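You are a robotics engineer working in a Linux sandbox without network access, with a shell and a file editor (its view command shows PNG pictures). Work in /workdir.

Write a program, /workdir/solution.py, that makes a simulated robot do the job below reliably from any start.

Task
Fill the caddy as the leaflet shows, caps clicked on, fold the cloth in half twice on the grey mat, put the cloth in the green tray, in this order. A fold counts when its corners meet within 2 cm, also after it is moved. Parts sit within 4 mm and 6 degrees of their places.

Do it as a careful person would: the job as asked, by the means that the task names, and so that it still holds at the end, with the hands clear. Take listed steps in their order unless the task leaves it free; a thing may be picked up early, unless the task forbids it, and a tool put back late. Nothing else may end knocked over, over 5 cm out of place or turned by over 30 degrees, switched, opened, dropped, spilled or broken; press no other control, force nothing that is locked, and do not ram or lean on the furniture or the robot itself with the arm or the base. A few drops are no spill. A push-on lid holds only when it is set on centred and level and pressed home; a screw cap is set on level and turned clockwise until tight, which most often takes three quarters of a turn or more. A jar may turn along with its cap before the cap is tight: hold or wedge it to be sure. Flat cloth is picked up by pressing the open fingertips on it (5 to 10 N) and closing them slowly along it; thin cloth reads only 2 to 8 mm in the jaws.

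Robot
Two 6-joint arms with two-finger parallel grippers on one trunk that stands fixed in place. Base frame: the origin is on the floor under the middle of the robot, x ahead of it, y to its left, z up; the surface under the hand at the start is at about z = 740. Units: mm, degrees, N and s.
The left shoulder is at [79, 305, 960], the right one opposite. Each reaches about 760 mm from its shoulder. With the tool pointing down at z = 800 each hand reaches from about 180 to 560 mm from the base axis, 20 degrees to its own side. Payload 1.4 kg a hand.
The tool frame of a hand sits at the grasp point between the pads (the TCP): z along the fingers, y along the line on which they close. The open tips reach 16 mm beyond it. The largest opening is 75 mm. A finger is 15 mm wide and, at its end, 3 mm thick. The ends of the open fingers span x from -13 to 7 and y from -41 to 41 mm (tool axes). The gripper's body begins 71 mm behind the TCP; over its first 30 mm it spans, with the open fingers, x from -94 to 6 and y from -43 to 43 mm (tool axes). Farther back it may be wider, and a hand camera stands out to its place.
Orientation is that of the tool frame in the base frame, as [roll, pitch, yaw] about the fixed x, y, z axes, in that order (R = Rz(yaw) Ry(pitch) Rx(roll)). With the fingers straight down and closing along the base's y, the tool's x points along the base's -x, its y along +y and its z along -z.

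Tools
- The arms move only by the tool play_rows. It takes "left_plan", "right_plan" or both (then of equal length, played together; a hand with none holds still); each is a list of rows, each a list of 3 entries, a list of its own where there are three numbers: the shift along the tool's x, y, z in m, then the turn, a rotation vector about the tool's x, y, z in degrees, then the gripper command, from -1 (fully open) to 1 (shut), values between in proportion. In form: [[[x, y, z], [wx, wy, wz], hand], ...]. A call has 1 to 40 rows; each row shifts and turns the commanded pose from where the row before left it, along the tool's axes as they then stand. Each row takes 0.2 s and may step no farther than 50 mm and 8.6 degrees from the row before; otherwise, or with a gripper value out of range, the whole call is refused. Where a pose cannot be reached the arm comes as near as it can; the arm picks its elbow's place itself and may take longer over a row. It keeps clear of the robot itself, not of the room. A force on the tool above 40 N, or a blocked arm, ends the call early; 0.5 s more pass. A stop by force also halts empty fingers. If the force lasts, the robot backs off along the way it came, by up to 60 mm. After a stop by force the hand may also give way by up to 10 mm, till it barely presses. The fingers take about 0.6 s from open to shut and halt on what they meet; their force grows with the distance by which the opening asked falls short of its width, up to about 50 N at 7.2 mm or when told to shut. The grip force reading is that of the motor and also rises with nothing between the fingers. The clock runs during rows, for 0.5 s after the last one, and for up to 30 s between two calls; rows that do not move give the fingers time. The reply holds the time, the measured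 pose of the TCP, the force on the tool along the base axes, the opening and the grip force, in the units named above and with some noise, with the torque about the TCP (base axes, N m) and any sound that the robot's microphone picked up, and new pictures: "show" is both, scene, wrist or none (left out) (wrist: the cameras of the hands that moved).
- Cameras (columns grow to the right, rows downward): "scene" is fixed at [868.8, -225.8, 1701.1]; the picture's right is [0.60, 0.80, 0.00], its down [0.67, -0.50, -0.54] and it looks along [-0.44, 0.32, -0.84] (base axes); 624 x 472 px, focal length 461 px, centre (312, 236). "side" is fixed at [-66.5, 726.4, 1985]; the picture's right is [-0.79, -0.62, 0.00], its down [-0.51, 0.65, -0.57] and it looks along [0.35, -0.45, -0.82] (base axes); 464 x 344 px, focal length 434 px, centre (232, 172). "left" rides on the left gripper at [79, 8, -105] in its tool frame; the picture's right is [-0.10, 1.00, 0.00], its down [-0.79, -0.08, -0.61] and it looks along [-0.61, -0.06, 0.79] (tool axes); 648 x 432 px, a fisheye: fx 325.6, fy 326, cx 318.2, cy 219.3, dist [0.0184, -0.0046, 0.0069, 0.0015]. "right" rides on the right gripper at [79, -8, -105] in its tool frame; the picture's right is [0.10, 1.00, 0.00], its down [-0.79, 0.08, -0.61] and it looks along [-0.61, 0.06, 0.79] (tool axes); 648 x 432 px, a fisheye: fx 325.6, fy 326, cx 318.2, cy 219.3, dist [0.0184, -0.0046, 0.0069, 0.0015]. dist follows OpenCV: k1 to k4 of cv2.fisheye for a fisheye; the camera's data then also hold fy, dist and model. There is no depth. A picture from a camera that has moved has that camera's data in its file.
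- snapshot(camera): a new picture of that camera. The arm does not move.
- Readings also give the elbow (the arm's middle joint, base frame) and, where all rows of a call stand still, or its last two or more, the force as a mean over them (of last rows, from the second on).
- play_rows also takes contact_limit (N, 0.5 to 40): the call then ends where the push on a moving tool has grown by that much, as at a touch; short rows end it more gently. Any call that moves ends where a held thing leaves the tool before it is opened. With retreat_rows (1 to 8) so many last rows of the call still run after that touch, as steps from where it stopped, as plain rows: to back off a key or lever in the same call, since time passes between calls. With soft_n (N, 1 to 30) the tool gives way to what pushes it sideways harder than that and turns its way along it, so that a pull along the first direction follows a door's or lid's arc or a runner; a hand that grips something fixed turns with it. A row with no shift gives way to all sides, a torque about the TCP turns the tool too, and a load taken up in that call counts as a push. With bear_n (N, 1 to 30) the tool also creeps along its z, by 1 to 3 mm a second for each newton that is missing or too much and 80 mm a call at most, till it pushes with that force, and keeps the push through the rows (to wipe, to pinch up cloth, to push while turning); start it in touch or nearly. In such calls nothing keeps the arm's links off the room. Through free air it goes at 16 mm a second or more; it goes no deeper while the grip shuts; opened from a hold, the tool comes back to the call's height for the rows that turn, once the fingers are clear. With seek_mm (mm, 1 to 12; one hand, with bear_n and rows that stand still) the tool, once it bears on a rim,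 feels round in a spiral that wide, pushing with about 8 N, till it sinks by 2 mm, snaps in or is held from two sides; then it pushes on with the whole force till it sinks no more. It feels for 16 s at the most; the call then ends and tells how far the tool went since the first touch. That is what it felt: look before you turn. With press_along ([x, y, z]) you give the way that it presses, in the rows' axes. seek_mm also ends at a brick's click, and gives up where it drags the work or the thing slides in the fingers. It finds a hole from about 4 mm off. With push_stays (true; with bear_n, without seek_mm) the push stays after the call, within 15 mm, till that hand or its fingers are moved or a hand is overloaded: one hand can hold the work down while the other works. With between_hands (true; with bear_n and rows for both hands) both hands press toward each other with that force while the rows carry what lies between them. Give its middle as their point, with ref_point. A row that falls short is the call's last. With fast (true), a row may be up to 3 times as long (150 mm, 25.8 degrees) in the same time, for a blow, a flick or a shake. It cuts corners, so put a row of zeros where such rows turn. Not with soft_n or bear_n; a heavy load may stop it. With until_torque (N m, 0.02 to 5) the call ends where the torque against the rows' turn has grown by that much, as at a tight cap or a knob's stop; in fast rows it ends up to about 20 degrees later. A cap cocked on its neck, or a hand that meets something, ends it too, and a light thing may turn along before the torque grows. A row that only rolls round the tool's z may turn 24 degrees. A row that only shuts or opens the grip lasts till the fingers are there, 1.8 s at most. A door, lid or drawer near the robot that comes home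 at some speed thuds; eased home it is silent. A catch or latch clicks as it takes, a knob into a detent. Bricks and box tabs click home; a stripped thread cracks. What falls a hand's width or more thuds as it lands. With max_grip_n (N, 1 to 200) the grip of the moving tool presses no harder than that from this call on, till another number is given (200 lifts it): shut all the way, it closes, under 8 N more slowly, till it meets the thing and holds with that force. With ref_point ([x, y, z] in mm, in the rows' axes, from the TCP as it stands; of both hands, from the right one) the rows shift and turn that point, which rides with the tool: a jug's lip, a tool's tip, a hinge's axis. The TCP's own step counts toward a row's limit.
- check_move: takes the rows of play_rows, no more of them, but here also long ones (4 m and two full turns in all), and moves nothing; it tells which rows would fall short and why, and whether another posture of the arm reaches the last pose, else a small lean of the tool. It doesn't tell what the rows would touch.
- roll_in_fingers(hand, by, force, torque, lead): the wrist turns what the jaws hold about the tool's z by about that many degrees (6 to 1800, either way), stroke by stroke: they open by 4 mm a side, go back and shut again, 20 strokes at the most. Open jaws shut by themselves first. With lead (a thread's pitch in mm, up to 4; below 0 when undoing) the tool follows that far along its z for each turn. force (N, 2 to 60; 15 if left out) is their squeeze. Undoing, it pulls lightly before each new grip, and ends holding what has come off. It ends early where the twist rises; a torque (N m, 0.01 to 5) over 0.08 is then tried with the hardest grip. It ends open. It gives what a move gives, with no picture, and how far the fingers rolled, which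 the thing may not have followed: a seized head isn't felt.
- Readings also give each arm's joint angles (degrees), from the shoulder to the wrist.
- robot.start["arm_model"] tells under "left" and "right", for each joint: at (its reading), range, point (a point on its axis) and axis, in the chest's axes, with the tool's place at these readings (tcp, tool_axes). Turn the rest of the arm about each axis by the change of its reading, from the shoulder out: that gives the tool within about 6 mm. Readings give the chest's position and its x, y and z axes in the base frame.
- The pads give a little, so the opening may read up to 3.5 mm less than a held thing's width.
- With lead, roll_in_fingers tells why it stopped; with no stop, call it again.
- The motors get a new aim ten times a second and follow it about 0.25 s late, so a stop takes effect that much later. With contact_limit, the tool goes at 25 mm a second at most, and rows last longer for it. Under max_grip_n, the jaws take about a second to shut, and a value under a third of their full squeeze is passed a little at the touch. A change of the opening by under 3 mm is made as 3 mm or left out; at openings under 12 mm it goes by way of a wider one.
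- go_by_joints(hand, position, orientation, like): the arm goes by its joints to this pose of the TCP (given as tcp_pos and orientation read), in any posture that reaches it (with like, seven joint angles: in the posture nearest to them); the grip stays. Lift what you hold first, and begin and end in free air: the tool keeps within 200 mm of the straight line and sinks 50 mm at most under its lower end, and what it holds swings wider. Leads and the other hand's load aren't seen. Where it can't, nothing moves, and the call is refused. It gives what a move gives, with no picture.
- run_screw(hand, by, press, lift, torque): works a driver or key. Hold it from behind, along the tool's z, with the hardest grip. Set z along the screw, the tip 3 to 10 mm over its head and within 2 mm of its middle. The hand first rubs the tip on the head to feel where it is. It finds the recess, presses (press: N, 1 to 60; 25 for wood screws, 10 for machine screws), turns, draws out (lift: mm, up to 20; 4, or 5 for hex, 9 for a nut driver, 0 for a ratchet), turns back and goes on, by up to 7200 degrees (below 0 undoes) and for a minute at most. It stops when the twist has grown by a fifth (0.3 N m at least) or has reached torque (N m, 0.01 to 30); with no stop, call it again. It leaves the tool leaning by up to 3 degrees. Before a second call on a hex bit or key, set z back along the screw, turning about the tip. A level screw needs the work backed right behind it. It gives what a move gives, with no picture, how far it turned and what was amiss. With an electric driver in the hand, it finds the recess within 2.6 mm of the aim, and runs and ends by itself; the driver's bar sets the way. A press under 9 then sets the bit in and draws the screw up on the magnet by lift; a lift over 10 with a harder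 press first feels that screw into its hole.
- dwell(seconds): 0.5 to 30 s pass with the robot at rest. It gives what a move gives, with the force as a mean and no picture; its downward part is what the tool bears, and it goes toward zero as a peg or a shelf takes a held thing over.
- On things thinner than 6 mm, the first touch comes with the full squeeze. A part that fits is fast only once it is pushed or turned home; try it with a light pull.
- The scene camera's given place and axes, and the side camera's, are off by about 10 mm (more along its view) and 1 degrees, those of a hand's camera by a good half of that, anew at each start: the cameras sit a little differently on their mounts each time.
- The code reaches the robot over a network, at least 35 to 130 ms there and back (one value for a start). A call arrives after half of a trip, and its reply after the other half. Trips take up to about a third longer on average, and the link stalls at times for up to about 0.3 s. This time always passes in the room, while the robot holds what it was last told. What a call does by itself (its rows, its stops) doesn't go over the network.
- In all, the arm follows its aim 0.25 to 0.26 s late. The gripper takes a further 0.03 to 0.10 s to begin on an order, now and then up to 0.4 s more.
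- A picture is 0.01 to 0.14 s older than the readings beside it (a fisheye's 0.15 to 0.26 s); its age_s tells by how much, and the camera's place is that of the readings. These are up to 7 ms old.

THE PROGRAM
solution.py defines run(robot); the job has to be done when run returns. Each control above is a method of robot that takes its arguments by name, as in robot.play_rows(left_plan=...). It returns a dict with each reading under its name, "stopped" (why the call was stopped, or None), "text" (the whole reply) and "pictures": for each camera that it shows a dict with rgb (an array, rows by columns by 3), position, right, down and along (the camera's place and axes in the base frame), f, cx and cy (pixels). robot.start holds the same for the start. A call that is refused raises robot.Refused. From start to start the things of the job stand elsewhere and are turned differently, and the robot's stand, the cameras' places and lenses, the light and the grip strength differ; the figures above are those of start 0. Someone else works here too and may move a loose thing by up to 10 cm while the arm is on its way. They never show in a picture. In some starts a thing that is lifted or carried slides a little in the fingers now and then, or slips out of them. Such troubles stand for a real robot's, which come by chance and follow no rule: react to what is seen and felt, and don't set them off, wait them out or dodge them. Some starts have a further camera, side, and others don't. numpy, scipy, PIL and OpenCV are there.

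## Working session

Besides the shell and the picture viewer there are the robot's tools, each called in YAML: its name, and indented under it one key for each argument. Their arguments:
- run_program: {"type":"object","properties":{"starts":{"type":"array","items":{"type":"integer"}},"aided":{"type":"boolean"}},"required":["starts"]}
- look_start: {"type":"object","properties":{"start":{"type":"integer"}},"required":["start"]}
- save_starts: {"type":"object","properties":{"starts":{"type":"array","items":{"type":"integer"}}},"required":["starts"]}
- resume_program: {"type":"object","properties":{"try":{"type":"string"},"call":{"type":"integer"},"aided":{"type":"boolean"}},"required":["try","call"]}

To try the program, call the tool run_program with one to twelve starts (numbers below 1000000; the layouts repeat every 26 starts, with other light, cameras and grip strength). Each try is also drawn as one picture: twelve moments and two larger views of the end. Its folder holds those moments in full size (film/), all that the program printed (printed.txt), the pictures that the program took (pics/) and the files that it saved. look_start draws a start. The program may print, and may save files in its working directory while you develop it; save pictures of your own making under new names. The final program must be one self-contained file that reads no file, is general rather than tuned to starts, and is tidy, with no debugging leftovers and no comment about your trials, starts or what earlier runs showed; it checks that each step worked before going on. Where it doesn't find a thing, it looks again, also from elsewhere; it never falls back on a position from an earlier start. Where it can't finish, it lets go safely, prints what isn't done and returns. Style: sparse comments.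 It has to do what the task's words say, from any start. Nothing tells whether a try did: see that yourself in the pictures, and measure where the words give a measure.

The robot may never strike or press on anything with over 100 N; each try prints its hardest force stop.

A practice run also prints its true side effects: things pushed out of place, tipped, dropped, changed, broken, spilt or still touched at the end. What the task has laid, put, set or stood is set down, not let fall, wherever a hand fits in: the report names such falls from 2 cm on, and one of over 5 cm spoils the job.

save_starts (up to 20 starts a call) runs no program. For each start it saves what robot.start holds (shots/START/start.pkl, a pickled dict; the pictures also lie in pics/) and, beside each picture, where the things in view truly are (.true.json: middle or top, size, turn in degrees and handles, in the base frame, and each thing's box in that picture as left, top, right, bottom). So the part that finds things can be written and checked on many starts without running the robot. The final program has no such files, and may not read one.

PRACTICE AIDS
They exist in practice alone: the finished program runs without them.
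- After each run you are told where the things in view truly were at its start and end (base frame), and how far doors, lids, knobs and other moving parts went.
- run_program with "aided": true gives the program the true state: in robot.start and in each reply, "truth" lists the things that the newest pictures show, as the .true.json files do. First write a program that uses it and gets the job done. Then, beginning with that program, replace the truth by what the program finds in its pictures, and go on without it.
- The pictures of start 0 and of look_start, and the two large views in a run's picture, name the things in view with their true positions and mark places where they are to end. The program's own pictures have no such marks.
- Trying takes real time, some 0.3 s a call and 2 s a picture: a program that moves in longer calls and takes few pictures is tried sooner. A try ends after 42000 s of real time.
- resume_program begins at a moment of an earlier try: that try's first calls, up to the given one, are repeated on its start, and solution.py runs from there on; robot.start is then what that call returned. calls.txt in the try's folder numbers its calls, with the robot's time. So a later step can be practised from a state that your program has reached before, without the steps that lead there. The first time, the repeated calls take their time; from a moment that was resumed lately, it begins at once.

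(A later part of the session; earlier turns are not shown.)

```bash
cd /workdir && ls -la runs/166_start88 runs/166_start88/pics | head -50; cat runs/166_start88/printed.txt | cut -c1-250 | head -30; echo ---; tail -30 runs/166_start88/text.txt | cut -c1-250; echo; cat src/h_survey.py; cat src/n_run.py
```

```text
runs/166_start88:
total 3204
drwxr-xr-x   4 agent agent    4096 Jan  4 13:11 .
drwxr-xr-x 408 agent agent   12288 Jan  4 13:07 ..
-rw-r--r--   1 agent agent    1530 Jan  1  1970 calls.txt
drwxr-xr-x   2 agent agent    4096 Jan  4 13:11 film
-rw-r--r--   1 agent agent 1240955 Jan  1  1970 film.png
-rw-r--r--   1 agent agent 1815201 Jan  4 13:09 log.pkl
-rw-r--r--   1 agent agent      11 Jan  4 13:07 out.txt
drwxr-xr-x   2 agent agent    4096 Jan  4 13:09 pics
-rw-r--r--   1 agent agent       0 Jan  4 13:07 printed.txt
-rw-r--r--   1 agent agent  148312 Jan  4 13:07 solution.py
-rw-r--r--   1 agent agent   25110 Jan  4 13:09 states.pkl
-rw-r--r--   1 agent agent    3981 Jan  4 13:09 text.txt

runs/166_start88/pics:
total 15168
drwxr-xr-x 2 agent agent   4096 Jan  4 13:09 .
drwxr-xr-x 4 agent agent   4096 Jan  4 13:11 ..
-rw-r--r-- 1 agent agent    271 Jan  1  1970 000_left.json
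-rw-r--r-- 1 agent agent 346860 Jan  1  1970 000_left.png
-rw-r--r-- 1 agent agent    273 Jan  1  1970 000_right.json
-rw-r--r-- 1 agent agent 384204 Jan  1  1970 000_right.png
-rw-r--r-- 1 agent agent    197 Jan  1  1970 000_scene.json
-rw-r--r-- 1 agent agent 473435 Jan  1  1970 000_scene.png
-rw-r--r-- 1 agent agent    192 Jan  1  1970 000_side.json
-rw-r--r-- 1 agent agent 227200 Jan  1  1970 000_side.png
-rw-r--r-- 1 agent agent    196 Jan  1  1970 004_scene.json
-rw-r--r-- 1 agent agent 477198 Jan  1  1970 004_scene.png
-rw-r--r-- 1 agent agent    271 Jan  1  1970 006_left.json
-rw-r--r-- 1 agent agent 352236 Jan  1  1970 006_left.png
-rw-r--r-- 1 agent agent    273 Jan  1  1970 009_left.json
-rw-r--r-- 1 agent agent 355657 Jan  1  1970 009_left.png
-rw-r--r-- 1 agent agent    272 Jan  1  1970 011_left.json
-rw-r--r-- 1 agent agent 369982 Jan  1  1970 011_left.png
-rw-r--r-- 1 agent agent    273 Jan  1  1970 014_left.json
-rw-r--r-- 1 agent agent 363407 Jan  1  1970 014_left.png
-rw-r--r-- 1 agent agent    272 Jan  1  1970 016_left.json
-rw-r--r-- 1 agent agent 360542 Jan  1  1970 016_left.png
-rw-r--r-- 1 agent agent    273 Jan  1  1970 019_left.json
-rw-r--r-- 1 agent agent 352851 Jan  1  1970 019_left.png
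-rw-r--r-- 1 agent agent    269 Jan  1  1970 021_left.json
-rw-r--r-- 1 agent agent 346236 Jan  1  1970 021_left.png
-rw-r--r-- 1 agent agent    272 Jan  1  1970 024_left.json
-rw-r--r-- 1 agent agent 341104 Jan  1  1970 024_left.png
-rw-r--r-- 1 agent agent    272 Jan  1  1970 026_left.json
-rw-r--r-- 1 agent agent 365376 Jan  1  1970 026_left.png
-rw-r--r-- 1 agent agent    272 Jan  1  1970 029_left.json
-rw-r--r-- 1 agent agent 355365 Jan  1  1970 029_left.png
-rw-r--r-- 1 agent agent    271 Jan  1  1970 031_left.json
---
47 play_rows {'right_plan': 9} 92.8 None []
48 play_rows {'right_plan': 1, 'show': 'wrist'} 93.6 None []
49 play_rows {'right_plan': 11} 96.4 None []
50 play_rows {'right_plan': 1, 'show': 'wrist'} 97.2 None []
51 play_rows {'right_plan': 10} 99.8 None []
52 play_rows {'right_plan': 1, 'show': 'wrist'} 100.5 None []
53 play_rows {'right_plan': 8} 102.7 None []
54 play_rows {'right_plan': 1, 'show': 'wrist'} 103.5 None []
55 play_rows {'right_plan': 10} 106.1 None []
56 play_rows {'right_plan': 1, 'show': 'wrist'} 106.9 None []
57 play_rows {'right_plan': 7} 108.9 None []
58 play_rows {'right_plan': 1, 'show': 'wrist'} 109.7 None []
59 play_rows {'right_plan': 9} 112.1 None []
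60 play_rows {'right_plan': 1, 'show': 'wrist'} 112.8 None []
61 play_rows {'right_plan': 15} 116.4 None []
62 play_rows {'right_plan': 1, 'show': 'wrist'} 117.2 None []
63 play_rows {'right_plan': 16} 121.0 None []
64 play_rows {'right_plan': 1, 'show': 'wrist'} 121.8 None []
65 play_rows {'right_plan': 9} 124.2 None []
66 play_rows {'right_plan': 1, 'show': 'wrist'} 124.9 None []
67 play_rows {'right_plan': 10} 127.5 None []
68 play_rows {'right_plan': 1, 'show': 'wrist'} 128.3 None []
69 play_rows {'right_plan': 8} 130.5 None []
70 play_rows {'right_plan': 1, 'show': 'wrist'} 131.3 None []
71 play_rows {'right_plan': 9} 133.7 None []
72 play_rows {'right_plan': 1, 'show': 'wrist'} 134.4 None []
73 play_rows {'right_plan': 16} 138.2 None []
74 play_rows {'right_plan': 1, 'show': 'wrist'} 139.0 None []
75 play_rows {'right_plan': 9} 141.4 None []
76 play_rows {'right_plan': 1, 'show': 'wrist'} 142.2 None []

def spot_cloth(picture):
    """Rough place of the cloth in a picture of a fixed camera."""
    red, green, blue = np.moveaxis(picture['rgb'] / np.percentile(picture['rgb'].min(2) + 1., 95), -1, 0)
    count, _, stats, centres = cv2.connectedComponentsWithStats(np.uint8((blue > 1.5 * red) & (blue > 1.1 * green) & (blue > .33)))
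    if count < 2 or stats[1:, 4].max() < (picture['f'] / 15) ** 2:
        return None
    u, v = (centres[1 + stats[1:, 4].argmax()] - [picture['cx'], picture['cy']]) / picture['f']
    ray = np.array(picture['along']) + u * np.array(picture['right']) + v * np.array(picture['down'])
    return picture['position'] + ray * (MAT - picture['position'][2]) / ray[2]


class Survey(Motion):
    """Calibrates the arms and keeps track of what is on the table."""

    def outlooks(self, arm, centre, count, scatter=140.):
        """Joint angles, unlike one another, at which the hand's camera looks down on a part of the table."""
        draw = lambda low, high: self.chance.uniform(low, high, 8000)
        tools = Pose(np.c_[draw(260, 620), centre[1] + draw(-260, 260), draw(925, 1060)], aim(draw(-70, 70), draw(-20, 45), draw(-25, 25)))
        q, eye, ray = arm.joints(tools), (tools * arm.mount).p, tools.R @ unit([-.45, 0, .9])
        miss = norm((eye + ray * ((TABLE - eye[:, 2:]) / ray[:, 2:]) - centre)[:, :2])
        good = np.nonzero((arm.slack(q) > 6) & (ray[:, 2] < -.4) & (q[:, 1] > -25))[0]
        good = good[np.argsort(miss[good])][:600]
        good = good[gap(self.obstacles(arm) + self.other(arm).solids(), arm.balls(q[good], OPEN, arm.load())) > 25]
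        q = q[good[:max(np.sum(miss[good] < scatter), 3 * count)]]
        picked = [0]
        while len(picked) < min(count, len(q)):
            picked.append(int(norm((q[:, None] - q[picked]) * [1.5, 1, 1, 1, 1.5, .7]).min(1).argmax()))
        return list(q[picked]) if len(q) else []

    def tour(self, arm, centre, count, scatter=140.):
        self.park(self.other(arm))
        stops, views = self.outlooks(arm, centre, count, scatter), []
        while stops:
            self.travel(arm, stops.pop(int(np.argmin([norm(q - arm.q) for q in stops]))))
            views.append(self.look(arm))
        return views

    def calibrate(self):
        self.fixtures = [box(170, 2000, -2000, 2000, 0, 875)]
        self.park(self.right)
        self.park(self.left)
        cameras = [name for name in ('scene', 'side') if name in self.robot.start['pictures']]
        spots = (spot_cloth(self.robot.snapshot(camera=name)['pictures'][name]) for name in cameras * 2)
        middle = next((spot for spot in spots if spot is not None), None)
        if middle is None:
            raise Stuck('the cloth was not found')
        self.fixtures += [box(765, 2000, -2000, 2000, 0, 2000), box(-2000, 2000, middle[1] + 710, 2000, 0, 2000)]
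        self.mat, self.views, self.landmarks = None, {}, []
        for arm, side in ((self.left, 230), (self.right, -120)):
            for attempt in range(3):
                self.views[arm] = self.tour(arm, middle + [40, side, 0], 18 + 4 * attempt, 160)
                calibration = Calibration(arm, self.views[arm])
                try:
                    self.mat = calibration.solve(self.mat)
                    break
                except Stuck:
                    calibration.undo()
            else:
                raise Stuck(f'the {arm.side} camera could not be calibrated')
            self.landmarks += list(calibration.landmarks())

    def on_mat(self, x, y, z=0.):
        return self.mat.carry(np.array([[x, y, z]], float))[0]

    def locate(self, thing, views, quorum=.6):
        """Searches the views for a thing, and again in case most of them have it hidden; tells whether it was found."""
        x, y, _ = self.mat.p
        grid = Map(x - 300, x + 400, y - 560, y + 60, 4) if thing.shape is TRAY else Map(x - 290, x + 310, y - 150, y + 590, 2)
        contents = [other for other in self.things if thing in (other.base, other.base and other.base.base)]
        best, others = (None, .55), self.scenery([thing] + contents)
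        for guess in guesses(thing, views, grid, [marker.colour for marker in self.markers if marker.base], quorum):
            middle = (guess * Pose(thing.shape.middle)).p
            near = sorted((view for view in views if view.sees(middle[None])[0]), key=lambda view: norm(view.pose.p - middle))
            riders = [solid.at(guess * thing.pose.inv()) for other in contents for solid in other.solids()]
            found = fit(thing.shape, guess, near[:6], [10, 10, 3, 1, 1, 10], others=others + riders, about=middle)
            if found[1] > best[1] and gap(others, carry_balls(found[0], thing.shape.balls)) > -6:
                best = found
        if best[0]:
            self.shift(thing, best[0])
            thing.base = None
        return best[0] is not None or quorum > .5 and self.locate(thing, views, .15)

    def shift(self, thing, pose):
        """Moves a thing, with all that sits in it."""
        for other in self.things:
            if other.base is thing:
                self.shift(other, pose * thing.pose.inv() * other.pose)
        thing.pose = pose

    def furnish(self):
        self.mat = self.mat * flat(0, 0, 0, -90 * round(bearing(self.mat.R[:, 0]) / 90))
        self.caddy, self.tray = Thing('caddy', CADDY), Thing('tray', TRAY, 'green')
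        self.bottle, self.eraser = Thing('bottle', BOTTLE, 'orange'), Thing('eraser', ERASER, 'yellow')
        self.markers = [Thing(ink + ' marker', MARKER, ink) for ink in INKS]
        self.caps = [Thing(ink + ' cap', CAP, ink) for ink in INKS]
        self.things = [self.caddy, self.tray, self.bottle, self.eraser] + self.markers + self.caps
        points = np.array(self.landmarks)
        points = points[(points[:, 2] > TABLE + 20) & (self.mat.inv().carry(points)[:, 0] > MAT_HALF)]
        self.fixtures = [box(-2000, 2000, -2000, 2000, 0, TABLE), box(-2000, 2000, 760, 2000, -800, 1300).at(self.mat)] + boards(points, self.chance)
        for thing in self.things:
            self.locate(thing, self.views[self.right if thing is self.tray else self.left])
        for marker in self.markers:
            if marker.pose:
                level = flat(*marker.pose.p[:2], TABLE, bearing(marker.pose.R[:, 2]))
                self.fixtures += [box(start, end, -24, 24, 0, 10).at(level) for start, end in RACK_BARS]
class Job(Folder):
    def survey(self):
        self.calibrate()
        self.furnish()

    def clear_off(self):
        for arm in self.arms:
            with suppress(Stuck):
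                self.park(arm)
        self.park(self.left)

    def give_up(self):
        """Sets down whatever the hands hold, and takes them away."""
        self.rescue()
        arms = [arm for arm in self.arms if not arm.held and HELD < arm.opening < 9]
        with suppress(Stuck):
            if arms:
                self.carry({arm: [arm.tool().shifted((MAT + 35 - self.tip(arm)[2]) * UP)] for arm in arms})
        for arm in arms:
            with suppress(Stuck):
                self.grip(arm, 40)
                self.rise(arm)
        with suppress(Stuck):
            self.clear_off()


def run(robot):
    job = Job(robot)
    steps = {'finding the things': job.survey, 'filling the caddy': job.fill, 'the first fold': job.fold_once,
             'the second fold': job.fold_again, 'putting the cloth into the tray': job.stow}
    for k, step in enumerate(steps.values()):
        try:
            step()
            job.clear_off()
        except Stuck as trouble:
            job.give_up()
            print(f'Stopped, as {trouble}. Not done: ' + ', '.join(list(steps)[k:]))
            return
    print('Done')
```

```bash
cd /workdir && cat off.py; cat build.py; ls dev | head -80; cat var.sh
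```

```text
from lib import *
import pickle,glob,sys,time
from mont import mont
import camlib
np.set_printoptions(precision=2,suppress=True,linewidth=170)
def load(f):
    f=open(f,'rb');L=[]
    while True:
        try:L.append(pickle.load(f))
        except EOFError:return L
def start_of(d):
    st=load(d+'/log.pkl')[0][3]
    for p in st['pictures'].values(): p['rgb']=cv2.imdecode(p['png'],1)
    return st
def survey(d,side,sel=slice(None)):
    arm=Arm(side,start_of(d));V=[]
    for s,q,o,rgb in pickle.load(open(d+'/survey.pkl','rb'))[0]:
        if s==side: arm.q,arm.opening=q,o;V.append(View(arm,rgb))
    return arm,V[sel]
def cal(s,side='left'): return pickle.load(open(f'tmp/cal_{s}_{side}.pkl','rb'))
def to_world(mat,T):
    m=T['grey mat']['top'];return mat*flat(m[0],m[1],MAT).inv()
def bench(run,tag='cal',cls=None):
    f=sorted(glob.glob(f'/workdir/runs/{run}/ck_*_{tag}_*.pkl'),key=lambda f:int(f.split('ck_')[1].split('_')[0]))[-1]
    cls=cls or globals().get('Job') or Survey
    b=cls.__new__(cls);b.__dict__.update(undump(f));return modern(b) if int(run[:3])<165 else b
def ortho(views,x0,x1,y0,y1,step,z=742):
    g=Map(x0,x1,y0,y1,step);L=g.layers(views,z)
    im=np.stack([consensus(L[...,k]) for k in (2,1,0)],-1)
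    return np.ascontiguousarray(np.uint8(np.clip(im[::-1,::-1]*220,0,255))),lambda p:(int((y1-p[1])/step),int((x1-p[0])/step))
def replay(run,b,call):
    """puts the bench in its state at a look of a run; returns the view"""
    d=f'/workdir/runs/{run}';L=[(n,r) for n,name,kw,r in load(d+'/log.pkl') if name!='start' and r['pictures']]
    side=[c for n,r in L if n==call for c in r['pictures']][0];k=[n for n,r in L if side in r['pictures']].index(call)
    f=sorted(glob.glob(f'{d}/pics/*_{side}.png'),key=lambda f:int(f.split('/')[-1].split('_')[0]));f=f[len(f)-sum(side in r['pictures'] for n,r in L)+k]
    arm=getattr(b,side);arm.read(dict(L)[call])
    if glob.glob(d+'/states.pkl'):
        n,_,A,T,b.true_cloth=[s for s in load(d+'/states.pkl') if s[0]==call][0];by={t.name:t for t in b.things}
        for a,(q,o,held,hold) in zip(b.arms,A): a.q,a.opening,a.held,a.hold=q,o,by.get(held),hold and Pose(*hold)
        for name,(p,R,base) in T.items(): by[name].pose,by[name].base=Pose(p,R),by.get(base)
    return View(arm,cv2.imread(f)[...,::-1].copy())
def modern(b):
    """turns a bench calibrated with the old rigid model into the new one"""
    for a in b.arms:
        s,w=drift(a.offsets);f=SHOULDER[a.side];a.base=a.base*(Pose(f+s,turn(np.degrees(w)))*Pose(-f)).inv()
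    return b
import sys,glob
parts=[open(f).read().strip('\n') for f in sorted(glob.glob('/workdir/src/[a-z]_*.py'))]
def inline(text):
    import re
    while True:
        m=re.search(r"\bK\('\w+', ",text)
        if not m: return text
        depth,k=1,m.end()
        while depth: depth+={'(':1,')':-1}.get(text[k],0); k+=1
        text=text[:m.start()]+text[m.end():k-1]+text[k:]
def join(parts): return '\n\n\n'.join(parts)+'\n'
open('/workdir/lib.py','w').write(join(parts+[open('/workdir/dev/rec.py').read()]))
if len(sys.argv)>1 and sys.argv[1]=='final': open('/workdir/solution.py','w').write(inline(''.join(l for l in join(parts).splitlines(True) if not l.rstrip().endswith('# dev'))))
elif len(sys.argv)>1: open('/workdir/solution.py','w').write(join(parts+[open('/workdir/dev/'+f+'.py').read() for f in ['rec']+sys.argv[1:]]))
ax.py
cd1.py
cd2.py
cdbg.py
cgo.py
cl.py
cl1.py
cl10.py
cl11.py
cl12.py
cl13.py
cl14.py
cl2.py
cl3.py
cl4.py
cl5.py
cl6.py
cl7.py
cl8.py
cl9.py
cm.py
ctl1.py
dbg.py
f2.py
fallback134.txt
full.py
go.py
le.py
ls.py
np.py
old10_cloth.txt
old11_cloth.txt
old12_cloth.txt
old12_pinch.txt
old13_c_arm.txt
old13_f_things.txt
old13_i_plan.txt
old13_j_hands.txt
old13_k_caddy.txt
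old13_l_pinch.txt
old13_m_cloth.txt
old14_f_things.txt
old14_g_motion.txt
old14_i_plan.txt
old14_j_hands.txt
old14_l_pinch.txt
old14_m_cloth.txt
old15_g_motion.txt
old15_l_pinch.txt
old15_m_cloth.txt
old16_l_pinch.txt
old16_m_cloth.txt
old17_l_pinch.txt
old17_m_cloth.txt
old18_l_pinch.txt
old18_m_cloth.txt
old19_l_pinch.txt
old19_m_cloth.txt
old20_a_kin.txt
old20_b_shapes.txt
old20_c_arm.txt
old20_d_view.txt
old20_e_calib.txt
old20_f_things.txt
old20_g_motion.txt
old20_h_survey.txt
old20_i_plan.txt
old20_j_hands.txt
old20_k_caddy.txt
old20_l_pinch.txt
old20_m_cloth.txt
old20_n_run.txt
old21_d_view.txt
old21_f_things.txt
old21_i_plan.txt
old21_j_hands.txt
old21_k_caddy.txt
old21_l_pinch.txt
old21_m_cloth.txt
old2_l_pinch.txt
#!/bin/bash
# var.sh FROM 'variants' builds...
echo "$1" > tmp/from; echo "$2" > tmp/variants; rm -rf tmp/lock; mkdir tmp/lock; shift 2; python3 build.py "$@"
```

```bash
cd /workdir && cat dev/rec.py | head -80; cat dev/full.py; cat src/e_calib.py; free -m; dmesg 2>/dev/null | tail -5; cat /sys/fs/cgroup/memory.events 2>/dev/null; cat /sys/fs/cgroup/memory.max /sys/fs/cgroup/memory.peak
```

```text
import pickle, time, os, traceback, glob, io
np.set_printoptions(precision=1, suppress=True, linewidth=200)
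class Rec:
    def __init__(self, robot, n0=0):
        self._r = robot; self.n = n0; self.start = robot.start; self.Refused = robot.Refused
        self._f = open('log.pkl', 'wb'); self._t = open('text.txt', 'w'); self.truth = {}; self.last = robot.start
        self._save('start', {}, robot.start)
    def _save(self, name, kw, r):
        r2 = dict(r)
        r2['pictures'] = {k: {**{a: b for a, b in v.items() if a != 'rgb'}, 'png': cv2.imencode('.png', v['rgb'])[1]} for k, v in r.get('pictures', {}).items()} if name == 'start' else list(r.get('pictures', {}))
        pickle.dump((self.n, name, kw, r2), self._f); self._f.flush()
        for t in r.get('truth') or []:
            o = self.truth.get(t['name']); self.truth[t['name']] = t; c = lambda t: np.array(t.get('centre') or t.get('top') or [0, 0, 0], float)
            if o and norm(c(t) - c(o)) > 7 and abs(c(t)[2] - c(o)[2]) < 2 and t['name'] != 'cloth' and c(t)[2] < 812: log('   JUMP', self.n, t['name'], c(o), c(t))
        extra = [l for l in r.get('text', '').split('\n') if l and not l.startswith(('left_', 'right_', 'chest', 'clock', 'left joints', 'right joints'))]
        print(self.n, name, {k: (len(v) if k.endswith('plan') else v) for k, v in kw.items()}, r.get('clock'), r.get('stopped'), extra, file=self._t, flush=True)
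    def __getattr__(self, name):
        f = getattr(self._r, name)
        def g(**kw):
            self.n += 1
            r = f(**kw); self._save(name, kw, r)
            if 'clock' in r and name != 'check_move': self.last = r
            return r
        return g
_out = []
def log(*a):
    if not _out: _out.append(open('out.txt', 'w'))
    print(*a, file=_out[0], flush=True)
Solid.pad = 0.
def _png(b): return cv2.imdecode(b, 1)
def _blank(c): return c.__new__(c)
class _P(pickle.Pickler):
    def __init__(s, f):
        super().__init__(f); s.names = {id(v): k for k, v in globals().items() if isinstance(v, (type, Shape)) and k[0] != '_' or k in ('_png', '_blank')}
    def persistent_id(s, o):
        if isinstance(o, Rec): return 'robot'
        if isinstance(o, View) : o.__dict__.pop('colour', None); o.__dict__.pop('dullness', None); o.__dict__.pop('clear', None)
        return s.names.get(id(o))
def dump(o, path):
    with open(path, 'wb') as f: _P(f).dump(o)
def undump(path, robot=None):
    class U(pickle.Unpickler):
        def persistent_load(s, k): return robot if k == 'robot' else globals()[k]
    return U(open(path, 'rb')).load()
def checkpoint(bench, tag=''):
    r = bench.robot
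    dump(bench.__dict__, 'ck_%d_%s_%s.pkl' % (r.n, tag, r.last.get('clock'))); log('checkpoint', r.n, tag)
def restore(cls, robot):
    st = robot.start; best = None
    for f in sorted(glob.glob('/workdir/runs/' + open('/workdir/tmp/from').read().strip() + '*/ck_*.pkl')):
        if abs(float(f[:-4].split('_')[-1]) - st['clock']) > 15: continue
        d = undump(f, robot)
        miss = sum(np.abs(a.q - joints_of(st, a.side)).max() for a in d['arms']) + abs(float(f[:-4].split('_')[-1]) - st['clock']) - 9 * (os.path.exists('/workdir/tmp/from') and '/' + open('/workdir/tmp/from').read().strip() in f)
        if best is None or miss <= best[0]: best = miss, f, d
    b = cls.__new__(cls); b.__dict__.update(best[2]); robot.n = int(os.path.basename(best[1]).split('_')[1]); log('restored', best[1], best[0])
    return b
def run(robot):
    robot = Rec(robot); t0 = time.time()
    try:
        pick_variant()
        b = restore(Job, robot) if robot.start['clock'] > 1 else Job(robot); stage = getattr(b, 'step', 0)
        for k, name in enumerate(K('steps', ['survey', 'fill', 'fold_once', 'fold_again', 'stow'])):
            if k < stage: continue
            getattr(b, name)(); b.clear_off(); b.shot(name); b.step = k + 1
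            if k > 1: b.tell(name.upper())
            checkpoint(b, name.replace('_', '-'))
    except Stuck as e: log('STUCK', e, *[f.name for f in traceback.extract_tb(e.__traceback__)][1:]); print('STUCK', e); b.give_up()
    except Exception: print(traceback.format_exc()[-300:]); log(traceback.format_exc())
    print('calls', robot.n, 'real %.0f' % (time.time() - t0))
def match_features(views):
    """Points seen in three or more views: for each sighting its view, pixel, point and blur."""
    sift = cv2.SIFT_create(1500, contrastThreshold=.015, enable_precise_upscale=True)
    spots, sizes, looks = [], [], []
    for view in views:
        keys, look = sift.detectAndCompute(cv2.cvtColor(view.rgb, cv2.COLOR_RGB2GRAY), cv2.erode(view.clear, np.ones((9, 9))))
        spots.append(np.array([k.pt for k in keys]))
        sizes.append([k.size for k in keys])
        looks.append(np.sqrt(look / look.sum(1, keepdims=True)))
    rays = [view.lens.rays(uv) for view, uv in zip(views, spots)]
    first = np.cumsum([0] + [len(uv) for uv in spots])
    links = []
    for i, j in combinations(range(len(views)), 2):
        normals = unit(np.cross(views[i].pose.p - views[j].pose.p, rays[i] @ views[i].pose.R.T))
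        likeness = (looks[i] @ looks[j].T) * (np.abs(normals @ views[j].pose.R @ rays[j].T) < .1)
        a, b = np.arange(len(likeness)), likeness.argmax(1)
        best, mutual = likeness[a, b], likeness.argmax(0)[b] == a
        likeness[a, b] = 0
        good = mutual & (1 - best < .55 * (1 - likeness.max(1)))
        a, b = a[good], b[good]
        if len(a) >= 15:
            _, agree = cv2.findEssentialMat(rays[i][a, :2] / rays[i][a, 2:], rays[j][b, :2] / rays[j][b, 2:], np.eye(3), cv2.RANSAC, .99, .003)
            if agree is not None and agree.sum() >= 12:
                links.append(np.c_[a + first[i], b + first[j]][agree.ravel() > 0])
    if not links:
        raise Stuck('the pictures have nothing in common')
    links = np.concatenate(links)
    _, point = sparse.csgraph.connected_components(sparse.coo_matrix((np.ones(len(links)), links.T), shape=(first[-1],) * 2), False)
    keep = np.bincount(point)[point] >= 3
    shot = np.repeat(np.arange(len(views)), np.diff(first))
    return shot[keep], np.concatenate(spots)[keep], np.unique(point[keep], return_inverse=True)[1], .25 + .04 * np.concatenate(sizes)[keep]


def block_rows(blocks, columns, width):
    n, height, k = blocks.shape
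    rows = np.repeat(np.arange(n * height), k)
    return sparse.csr_matrix((blocks.ravel(), (rows, np.repeat(columns, height, 0).ravel())), shape=(n * height, width))


def find_mat(views):
    grid = Map(120, 950, -650, 500, 6)
    size = lambda x, y: np.maximum(np.abs(x), np.abs(y)) - MAT_HALF
    pattern = lambda x, y: share(np.abs(size(x, y) - 9) < 9) - share(np.abs(size(x, y) + 9) < 9) - share(size(x, y) < 0)
    found = []
    for z in MAT + np.arange(-36, 37, 9):
        white = consensus(np.clip((grid.layers(views, z).min(-1) - .72) * 8, -1, 1), least=2)
        found.append((*grid.peaks(*grid.search([(white, 300, pattern)], np.arange(-45, 45, 1.5)), 1, 1)[0], z))
    score, x, y, yaw, z = max(found)
    if score < 1.5:
        raise Stuck('the grey mat was not found')
    return flat(x, y, z, yaw)


class Calibration:
    """Bundle adjustment of an arm's joint offsets, camera and stand, from features and the edges of the mat."""

    def __init__(self, arm, views):
        self.arm, self.views, self.given = arm, views, arm.lens.K.copy()
        self.shot, self.uv, self.point, self.blur = match_features(views)
        self.angles = np.array([view.q for view in views])
        self.spread = np.r_[.6, 1., 1., [3.] * 3, [5.] * 3, [.5] * 3, [.5] * 4, [30.] * 3, [3.] * 3, [.05] * self.angles.size]
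        self.x = np.zeros(len(self.spread))
        self.stand = Pose()
        self.gather = sparse.csr_matrix((np.ones(len(self.point)), (self.point, np.arange(len(self.point)))))
        eyes = self.cameras(self.x)[self.shot]
        ray = (eyes.R @ arm.lens.rays(self.uv)[..., None])[..., 0]
        across = np.eye(3) - ray[:, :, None] * ray[:, None, :]
        self.points = np.linalg.solve(self.total(across) + 1e-6 * np.eye(3), self.total(across @ eyes.p[..., None]))[..., 0]

    def total(self, values):
        return (self.gather @ values.reshape(len(self.point), -1)).reshape((-1,) + values.shape[1:])

    def cameras(self, x):
        arm, foot = self.arm, SHOULDER[self.arm.side]
        arm.offsets, arm.lens.K = x[:6].copy(), self.given + x[12:16]
        arm.mount = Pose(MOUNT[arm.side][0] + x[6:9], turn(x[9:12]) @ MOUNT[arm.side][1])
        arm.base = self.stand * Pose(foot + x[16:19], turn(x[19:22])) * Pose(-foot)
        return arm.tool(self.angles + x[22:].reshape(-1, 6)) * arm.mount

    def slopes(self, eyes, shot, points):
        """Pixels of points, their slopes by the point and by the cameras, and the columns of the latter."""
        lens, eyes = self.arm.lens, eyes[shot]
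        reach = points - eyes.p
        local = (reach[:, None] @ eyes.R)[:, 0]
        seen = lens.pixels(local)
        by_point = np.stack([(lens.pixels(local + 1e-3 * e) - seen) / 1e-3 for e in np.eye(3)], -1) @ eyes.inv().R
        by_lens = [((seen - lens.K[2:]) / lens.K[:2])[:, None] * np.eye(2), np.ones((len(seen), 1, 1)) * np.eye(2)]
        columns = np.c_[6 * shot[:, None] + np.arange(6), np.tile(self.angles.size + np.arange(4), (len(seen), 1))]
        return seen, by_point, np.concatenate([-by_point, np.cross(by_point, reach[:, None])] + by_lens, -1), columns

    def mat_terms(self, eyes, mat, reach):
        found = []
        for shot, view in enumerate(self.views):
            outline = placed(rim(rectangle(-MAT_HALF, MAT_HALF, -MAT_HALF, MAT_HALF, 0), 8), mat)
            outline[np.sum((view.pose.p - outline[:, 0]) * outline[:, 2], 1) > 0, 0, 2] = TABLE
            uv, normal, strength = view.edges(outline, reach)
            inner, outer = (sample(view.colour, uv + k * normal) for k in (-3.5, 3.5))
            good = (strength > .05) & (np.ptp(inner, axis=1) < .25 * inner.max(1)) & (outer.min(1) > .55) & (inner.min(1) > .2)
            found.append((np.full(good.sum(), shot), outline[good, 0], uv[good], normal[good]))
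        shot, points, uv, normal = map(np.concatenate, zip(*found))
        seen, _, by_eye, columns = self.slopes(eyes, shot, points)
        miss = np.sum((seen - uv) * normal, 1)
        weight = 1 / (1 + (miss / (.4 * reach)) ** 2) / .7
        self.mat_miss = miss
        return block_rows(weight[:, None, None] * (normal[:, None] @ by_eye), columns, self.angles.size + 4), weight * miss

    def step(self, leeway, mat=None, reach=2):
        moved = [self.cameras(self.x + 1e-4 * e) for e in np.eye(len(self.x))]
        eyes = self.cameras(self.x)
        motion = np.array([np.c_[m.p - eyes.p, np.radians(turn_of(m.R @ eyes.inv().R))].ravel() for m in moved]).T / 1e-4
        motion = np.r_[motion, np.eye(len(self.x))[12:16]]
        seen, by_point, by_eye, columns = self.slopes(eyes, self.shot, self.points[self.point])
        self.miss = norm(seen - self.uv)
        weight = (1 / (1 + (self.miss / (leeway * self.blur)) ** 2) / self.blur)[:, None, None]
        A = block_rows(weight * by_eye, columns, len(motion))
        B = block_rows(weight * by_point, 3 * self.point[:, None] + np.arange(3), self.points.size)
        error = ((seen - self.uv) * weight[:, 0]).ravel()
        self.loose = np.linalg.inv(self.total(weight ** 2 * np.swapaxes(by_point, 1, 2) @ by_point) + 1e-4 * np.eye(3))
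        V, W = sparse.bsr_matrix((self.loose, np.arange(len(self.points)), np.arange(len(self.points) + 1))), A.T @ B
        H, pull = A.T @ A - W @ V @ W.T, A.T @ error - W @ (V @ (B.T @ error))
        if mat:
            C, miss = self.mat_terms(eyes, mat, reach)
            H, pull = H + C.T @ C, pull + C.T @ miss
        self.H = motion.T @ H.toarray() @ motion + np.diag(self.spread ** -2)
        change = -np.linalg.solve(self.H, motion.T @ pull + self.x / self.spread ** 2)
        self.x += change
        self.points -= (V @ (B.T @ error + W.T @ (motion @ change))).reshape(-1, 3)
        self.cameras(self.x)
        for view, q in zip(self.views, self.angles + self.x[22:].reshape(-1, 6)):
            view.q = q
            view.update()

    def solve(self, mat=None):
        """Calibrates the arm. The mat, where another arm has found it, ties both to one frame."""
        whites = np.array([view.white() for view in self.views])
        self.arm.lens.cast = np.median(whites / whites.mean(1, keepdims=True), 0).astype(np.float32)
        self.arm.lens.level = float(np.median(whites.mean(1)))
        for leeway in (40, 20, 10, 6, 4, 3):
            self.step(leeway)
        own = find_mat(self.views)
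        mat = mat or Pose([*own.p[:2], MAT], own.R)
        self.stand = mat * flat(0, 0, 0, 90 * round(bearing((mat.inv() * own).R[:, 0]) / 90)) * own.inv()
        self.points = self.stand.carry(self.points)
        self.step(3)
        for reach in (14, 10, 6, 4, 3, 2, 2):
            self.step(max(reach, 2), mat, reach)
        if np.median(self.miss) > 1 or np.sum(np.abs(self.mat_miss) < 1) < 20 * len(self.views):
            raise Stuck('the pictures do not fit together')
        return mat

    def undo(self):
        self.stand = Pose()
        self.cameras(0 * self.x)

    def landmarks(self):
        return self.points[(np.trace(self.loose, axis1=1, axis2=2) < 4) & (self.total(1. * (self.miss < 1)) >= 3)]
               total        used        free      shared  buff/cache   available
Mem:            3984         376        2730          13        1142        3608
Swap:              0           0           0cat: /sys/fs/cgroup/memory.max: No such file or directory
cat: /sys/fs/cgroup/memory.peak: No such file or directory
```

```bash
cd /workdir && cat src/d_view.py; grep -n "self.views" src/*.py | grep -v "^src/[eh]_"
```

```text
class Lens:
    """A hand's fisheye camera."""

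    def __init__(self, picture):
        self.K = np.array([picture['f'], picture['fy'], picture['cx'], picture['cy']], float)
        self.dist = np.r_[np.array(picture['dist'], float)[::-1], 1.]
        self.size = picture['rgb'].shape[:2]
        self.cast, self.level = np.ones(3, np.float32), 170.

    def pixels(self, X):
        r = np.maximum(np.hypot(X[..., 0], X[..., 1]), 1e-9)
        angle = np.minimum(np.arctan2(r, X[..., 2]), 1.6)
        return self.K[2:] + self.K[:2] * X[..., :2] * (angle * np.polyval(self.dist, angle ** 2) / r)[..., None]

    def rays(self, uv):
        xy = (uv - self.K[2:]) / self.K[:2]
        angle = bent = np.maximum(norm(xy), 1e-9)
        for _ in range(6):
            angle = bent / np.polyval(self.dist, angle ** 2)
        return np.concatenate([xy * (np.sin(angle) / bent)[..., None], np.cos(angle)[..., None]], -1)


def sample(image, uv):
    flat_ = uv.reshape(-1, 2).astype(np.float32)
    padded = np.r_[flat_, np.zeros((-len(flat_) % 512 + 512, 2), np.float32)].reshape(-1, 512, 2)
    values = cv2.remap(image, padded, None, cv2.INTER_LINEAR)
    return values.reshape((-1,) + image.shape[2:])[:len(flat_)].reshape(uv.shape[:-1] + image.shape[2:])


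class View:
    """A picture from a hand's camera, with the arm's state when it was taken."""

    def __init__(self, arm, rgb):
        self.arm, self.lens, self.rgb = arm, arm.lens, rgb
        self.q, self.opening = arm.q.copy(), arm.opening
        self.update()

    def update(self):
        self.tool = self.arm.tool(self.q)
        self.pose = self.tool * self.arm.mount

    def pixels(self, points):
        return self.lens.pixels((points - self.pose.p) @ self.pose.R)

    def ground(self, uv, z):
        ray = self.lens.rays(np.asarray(uv, float)) @ self.pose.R.T
        return self.pose.p + ray * ((z - self.pose.p[2]) / np.minimum(ray[..., 2:], -1e-3))

    @cached_property
    def clear(self):
        """The pixels that the hand leaves free."""
        covered = np.zeros(self.lens.size, np.uint8)
        body = np.concatenate([along([[x, -60, -68], [x, 60, -68]], 10) for x in (10, -94)])
        for part in [finger_points(self.opening, sign, 4) for sign in (-1, 1)] + [body]:
            uv = self.lens.pixels(self.arm.mount.inv().carry(part))
            cv2.fillConvexPoly(covered, cv2.convexHull(np.round(uv).astype(np.int32)), 1)
        v, u = np.indices(covered.shape)
        covered[(np.hypot(u - self.lens.K[2], v - self.lens.K[3]) > 350) | (v > 395)] = 1
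        return 1 - cv2.dilate(covered, np.ones((9, 9), np.uint8), borderValue=1)

    def sees(self, points):
        return sample(self.clear, self.pixels(points)) > 0

    def white(self):
        """The colour of the brightest part of the table in view."""
        grid = np.stack(np.meshgrid(np.arange(0, self.lens.size[1], 4), np.arange(0, self.lens.size[0], 4)), -1)
        spots = self.ground(grid, TABLE)
        values = self.rgb[::4, ::4][(self.clear[::4, ::4] > 0) & (norm(spots - self.pose.p) < 900)].astype(np.float32)
        if len(values) < 100:
            return self.lens.level * self.lens.cast
        level = (values / self.lens.cast).min(1)
        return np.median(values[level >= np.percentile(level, 85)], 0)

    @cached_property
    def colour(self):
        """The picture scaled so that the table is about 1, 1, 1."""
        level = max((self.white() / self.lens.cast).max(), .65 * self.lens.level)
        return (self.rgb / (self.lens.cast * level)).astype(np.float32)

    @cached_property
    def dullness(self):
        """Low on all that is dark or coloured."""
        return cv2.GaussianBlur(self.colour ** 1.5, (0, 0), .6).min(2)

    @cached_property
    def pallor(self):
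        """Low on yellow alone."""
        red, green, blue = cv2.split(cv2.GaussianBlur(self.colour, (0, 0), .9))
        return 1 - .9 * (np.minimum(red, green) - blue) / (red + .5)

    def edges(self, outline, reach, contrast='dullness'):
        """Looks for each point of an outline (point, tangent, way to the brighter side) across the edge."""
        points = outline[:, 0]
        uv = self.pixels(points)
        tangent = unit(self.pixels(points + .1 * outline[:, 1]) - uv)
        normal = tangent[:, ::-1] * [1, -1]
        normal *= np.sign(np.sum(normal * (self.pixels(points + .1 * outline[:, 2]) - uv), 1))[:, None]
        steps = np.arange(-reach - 1.5, reach + 1.6, .5)
        lines = uv[:, None] + steps[:, None] * normal[:, None]
        profile = sum(sample(getattr(self, contrast), lines + k * tangent[:, None]) for k in (-1, 0, 1)) / 3
        free = sample(self.clear, lines)
        slope = (profile[:, 4:] - profile[:, :-4]) * free[:, 4:] * free[:, :-4]
        rows = np.arange(len(uv))
        peaks = (slope[:, 1:-1] >= slope[:, 2:]) & (slope[:, 1:-1] > slope[:, :-2])
        best = 1 + (peaks * slope[:, 1:-1] / (1 + (steps[3:-3] / reach) ** 2)).argmax(1)
        before, top, after = (slope[rows, best + k] for k in (-1, 0, 1))
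        offset = steps[best + 2] + .5 * np.clip((after - before) / np.maximum(4 * top - 2 * before - 2 * after, 1e-6), -.5, .5)
        return uv + offset[:, None] * normal, normal, top * peaks[rows, best - 1] / (profile[rows, best + 4] + .3)


def rim(corners, step, bright=1.):
    """Outline of a level, anticlockwise polygon; brighter outside, or inside."""
    corners = np.asarray(corners, float)
    parts = []
    for a, b in zip(corners, np.roll(corners, -1, 0)):
        n = max(int(norm(b - a) / step), 1)
        points = a + (b - a) * ((np.arange(n) + .5) / n)[:, None]
        parts.append(np.stack(np.broadcast_arrays(points, unit(b - a), bright * np.cross(unit(b - a), UP)), 1))
    return np.concatenate(parts)


def rectangle(x0, x1, y0, y1, z):
    return np.array([[x0, y0, z], [x1, y0, z], [x1, y1, z], [x0, y1, z]], float)


def circle(x, y, z, radius, n=24):
    return [x, y, z] + radius * rot(2, np.arange(n) * 360 / n)[..., 0]


def placed(outline, pose):
    return outline @ pose.R.T + np.array([pose.p, [0, 0, 0], [0, 0, 0]])


class Map:
    """A grid over the table, for pictures as from straight above."""

    def __init__(self, x0, x1, y0, y1, step):
        self.step, self.corner = step, np.array([x0, y0], float)
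        self.xy = np.stack(np.meshgrid(np.arange(x0, x1, step), np.arange(y0, y1, step), indexing='ij'), -1).astype(float)

    def spots(self, z):
        return np.dstack([self.xy, np.full(self.xy.shape[:2], z)])

    def layers(self, views, z):
        """Each view's colours at that height; NaN where it sees nothing."""
        layers = []
        for view in views:
            uv = view.pixels(self.spots(z))
            layers.append(np.where(sample(view.clear, uv)[..., None] > 0, sample(view.colour, uv), np.nan))
        return np.array(layers)

    def search(self, terms, yaws):
        """Best place and yaw of a pattern: terms pair an evidence map with a weight function of x and y."""
        best = np.full(self.xy.shape[:2], -np.inf, np.float32), np.zeros(self.xy.shape[:2])
        for yaw in yaws:
            score = 0
            for evidence, radius, weight in terms:
                ticks = np.arange(-int(radius / self.step), int(radius / self.step) + 1) * self.step
                x, y = np.moveaxis(np.stack(np.meshgrid(ticks, ticks, indexing='ij'), -1) @ rot(2, yaw)[:2, :2], -1, 0)
                score = score + cv2.filter2D(np.float32(evidence), -1, np.float32(weight(x, y)), borderType=cv2.BORDER_CONSTANT)
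            best[1][score > best[0]] = yaw
            np.maximum(best[0], score, out=best[0])
        return best

    def peaks(self, scores, yaws, count, apart):
        scores, found = scores.copy(), []
        for _ in range(count):
            i = np.unravel_index(scores.argmax(), scores.shape)
            found.append((float(scores[i]), *self.xy[i], yaws[i]))
            scores[norm(self.xy - self.xy[i]) < apart] = -np.inf
        return found


def share(region):
    return region / max(region.sum(), 1)


def consensus(values, quantile=.5, least=1):
    """A quantile over the views that see each spot; 0 where too few do."""
    count = np.sum(~np.isnan(values), 0)
    index = np.maximum(count - 1, 0) * quantile
    ordered = np.sort(values, 0)
    middle = sum(np.take_along_axis(ordered, f(index).astype(int)[None], 0)[0] for f in (np.floor, np.ceil)) / 2
    return np.where(count >= least, middle, 0)
```

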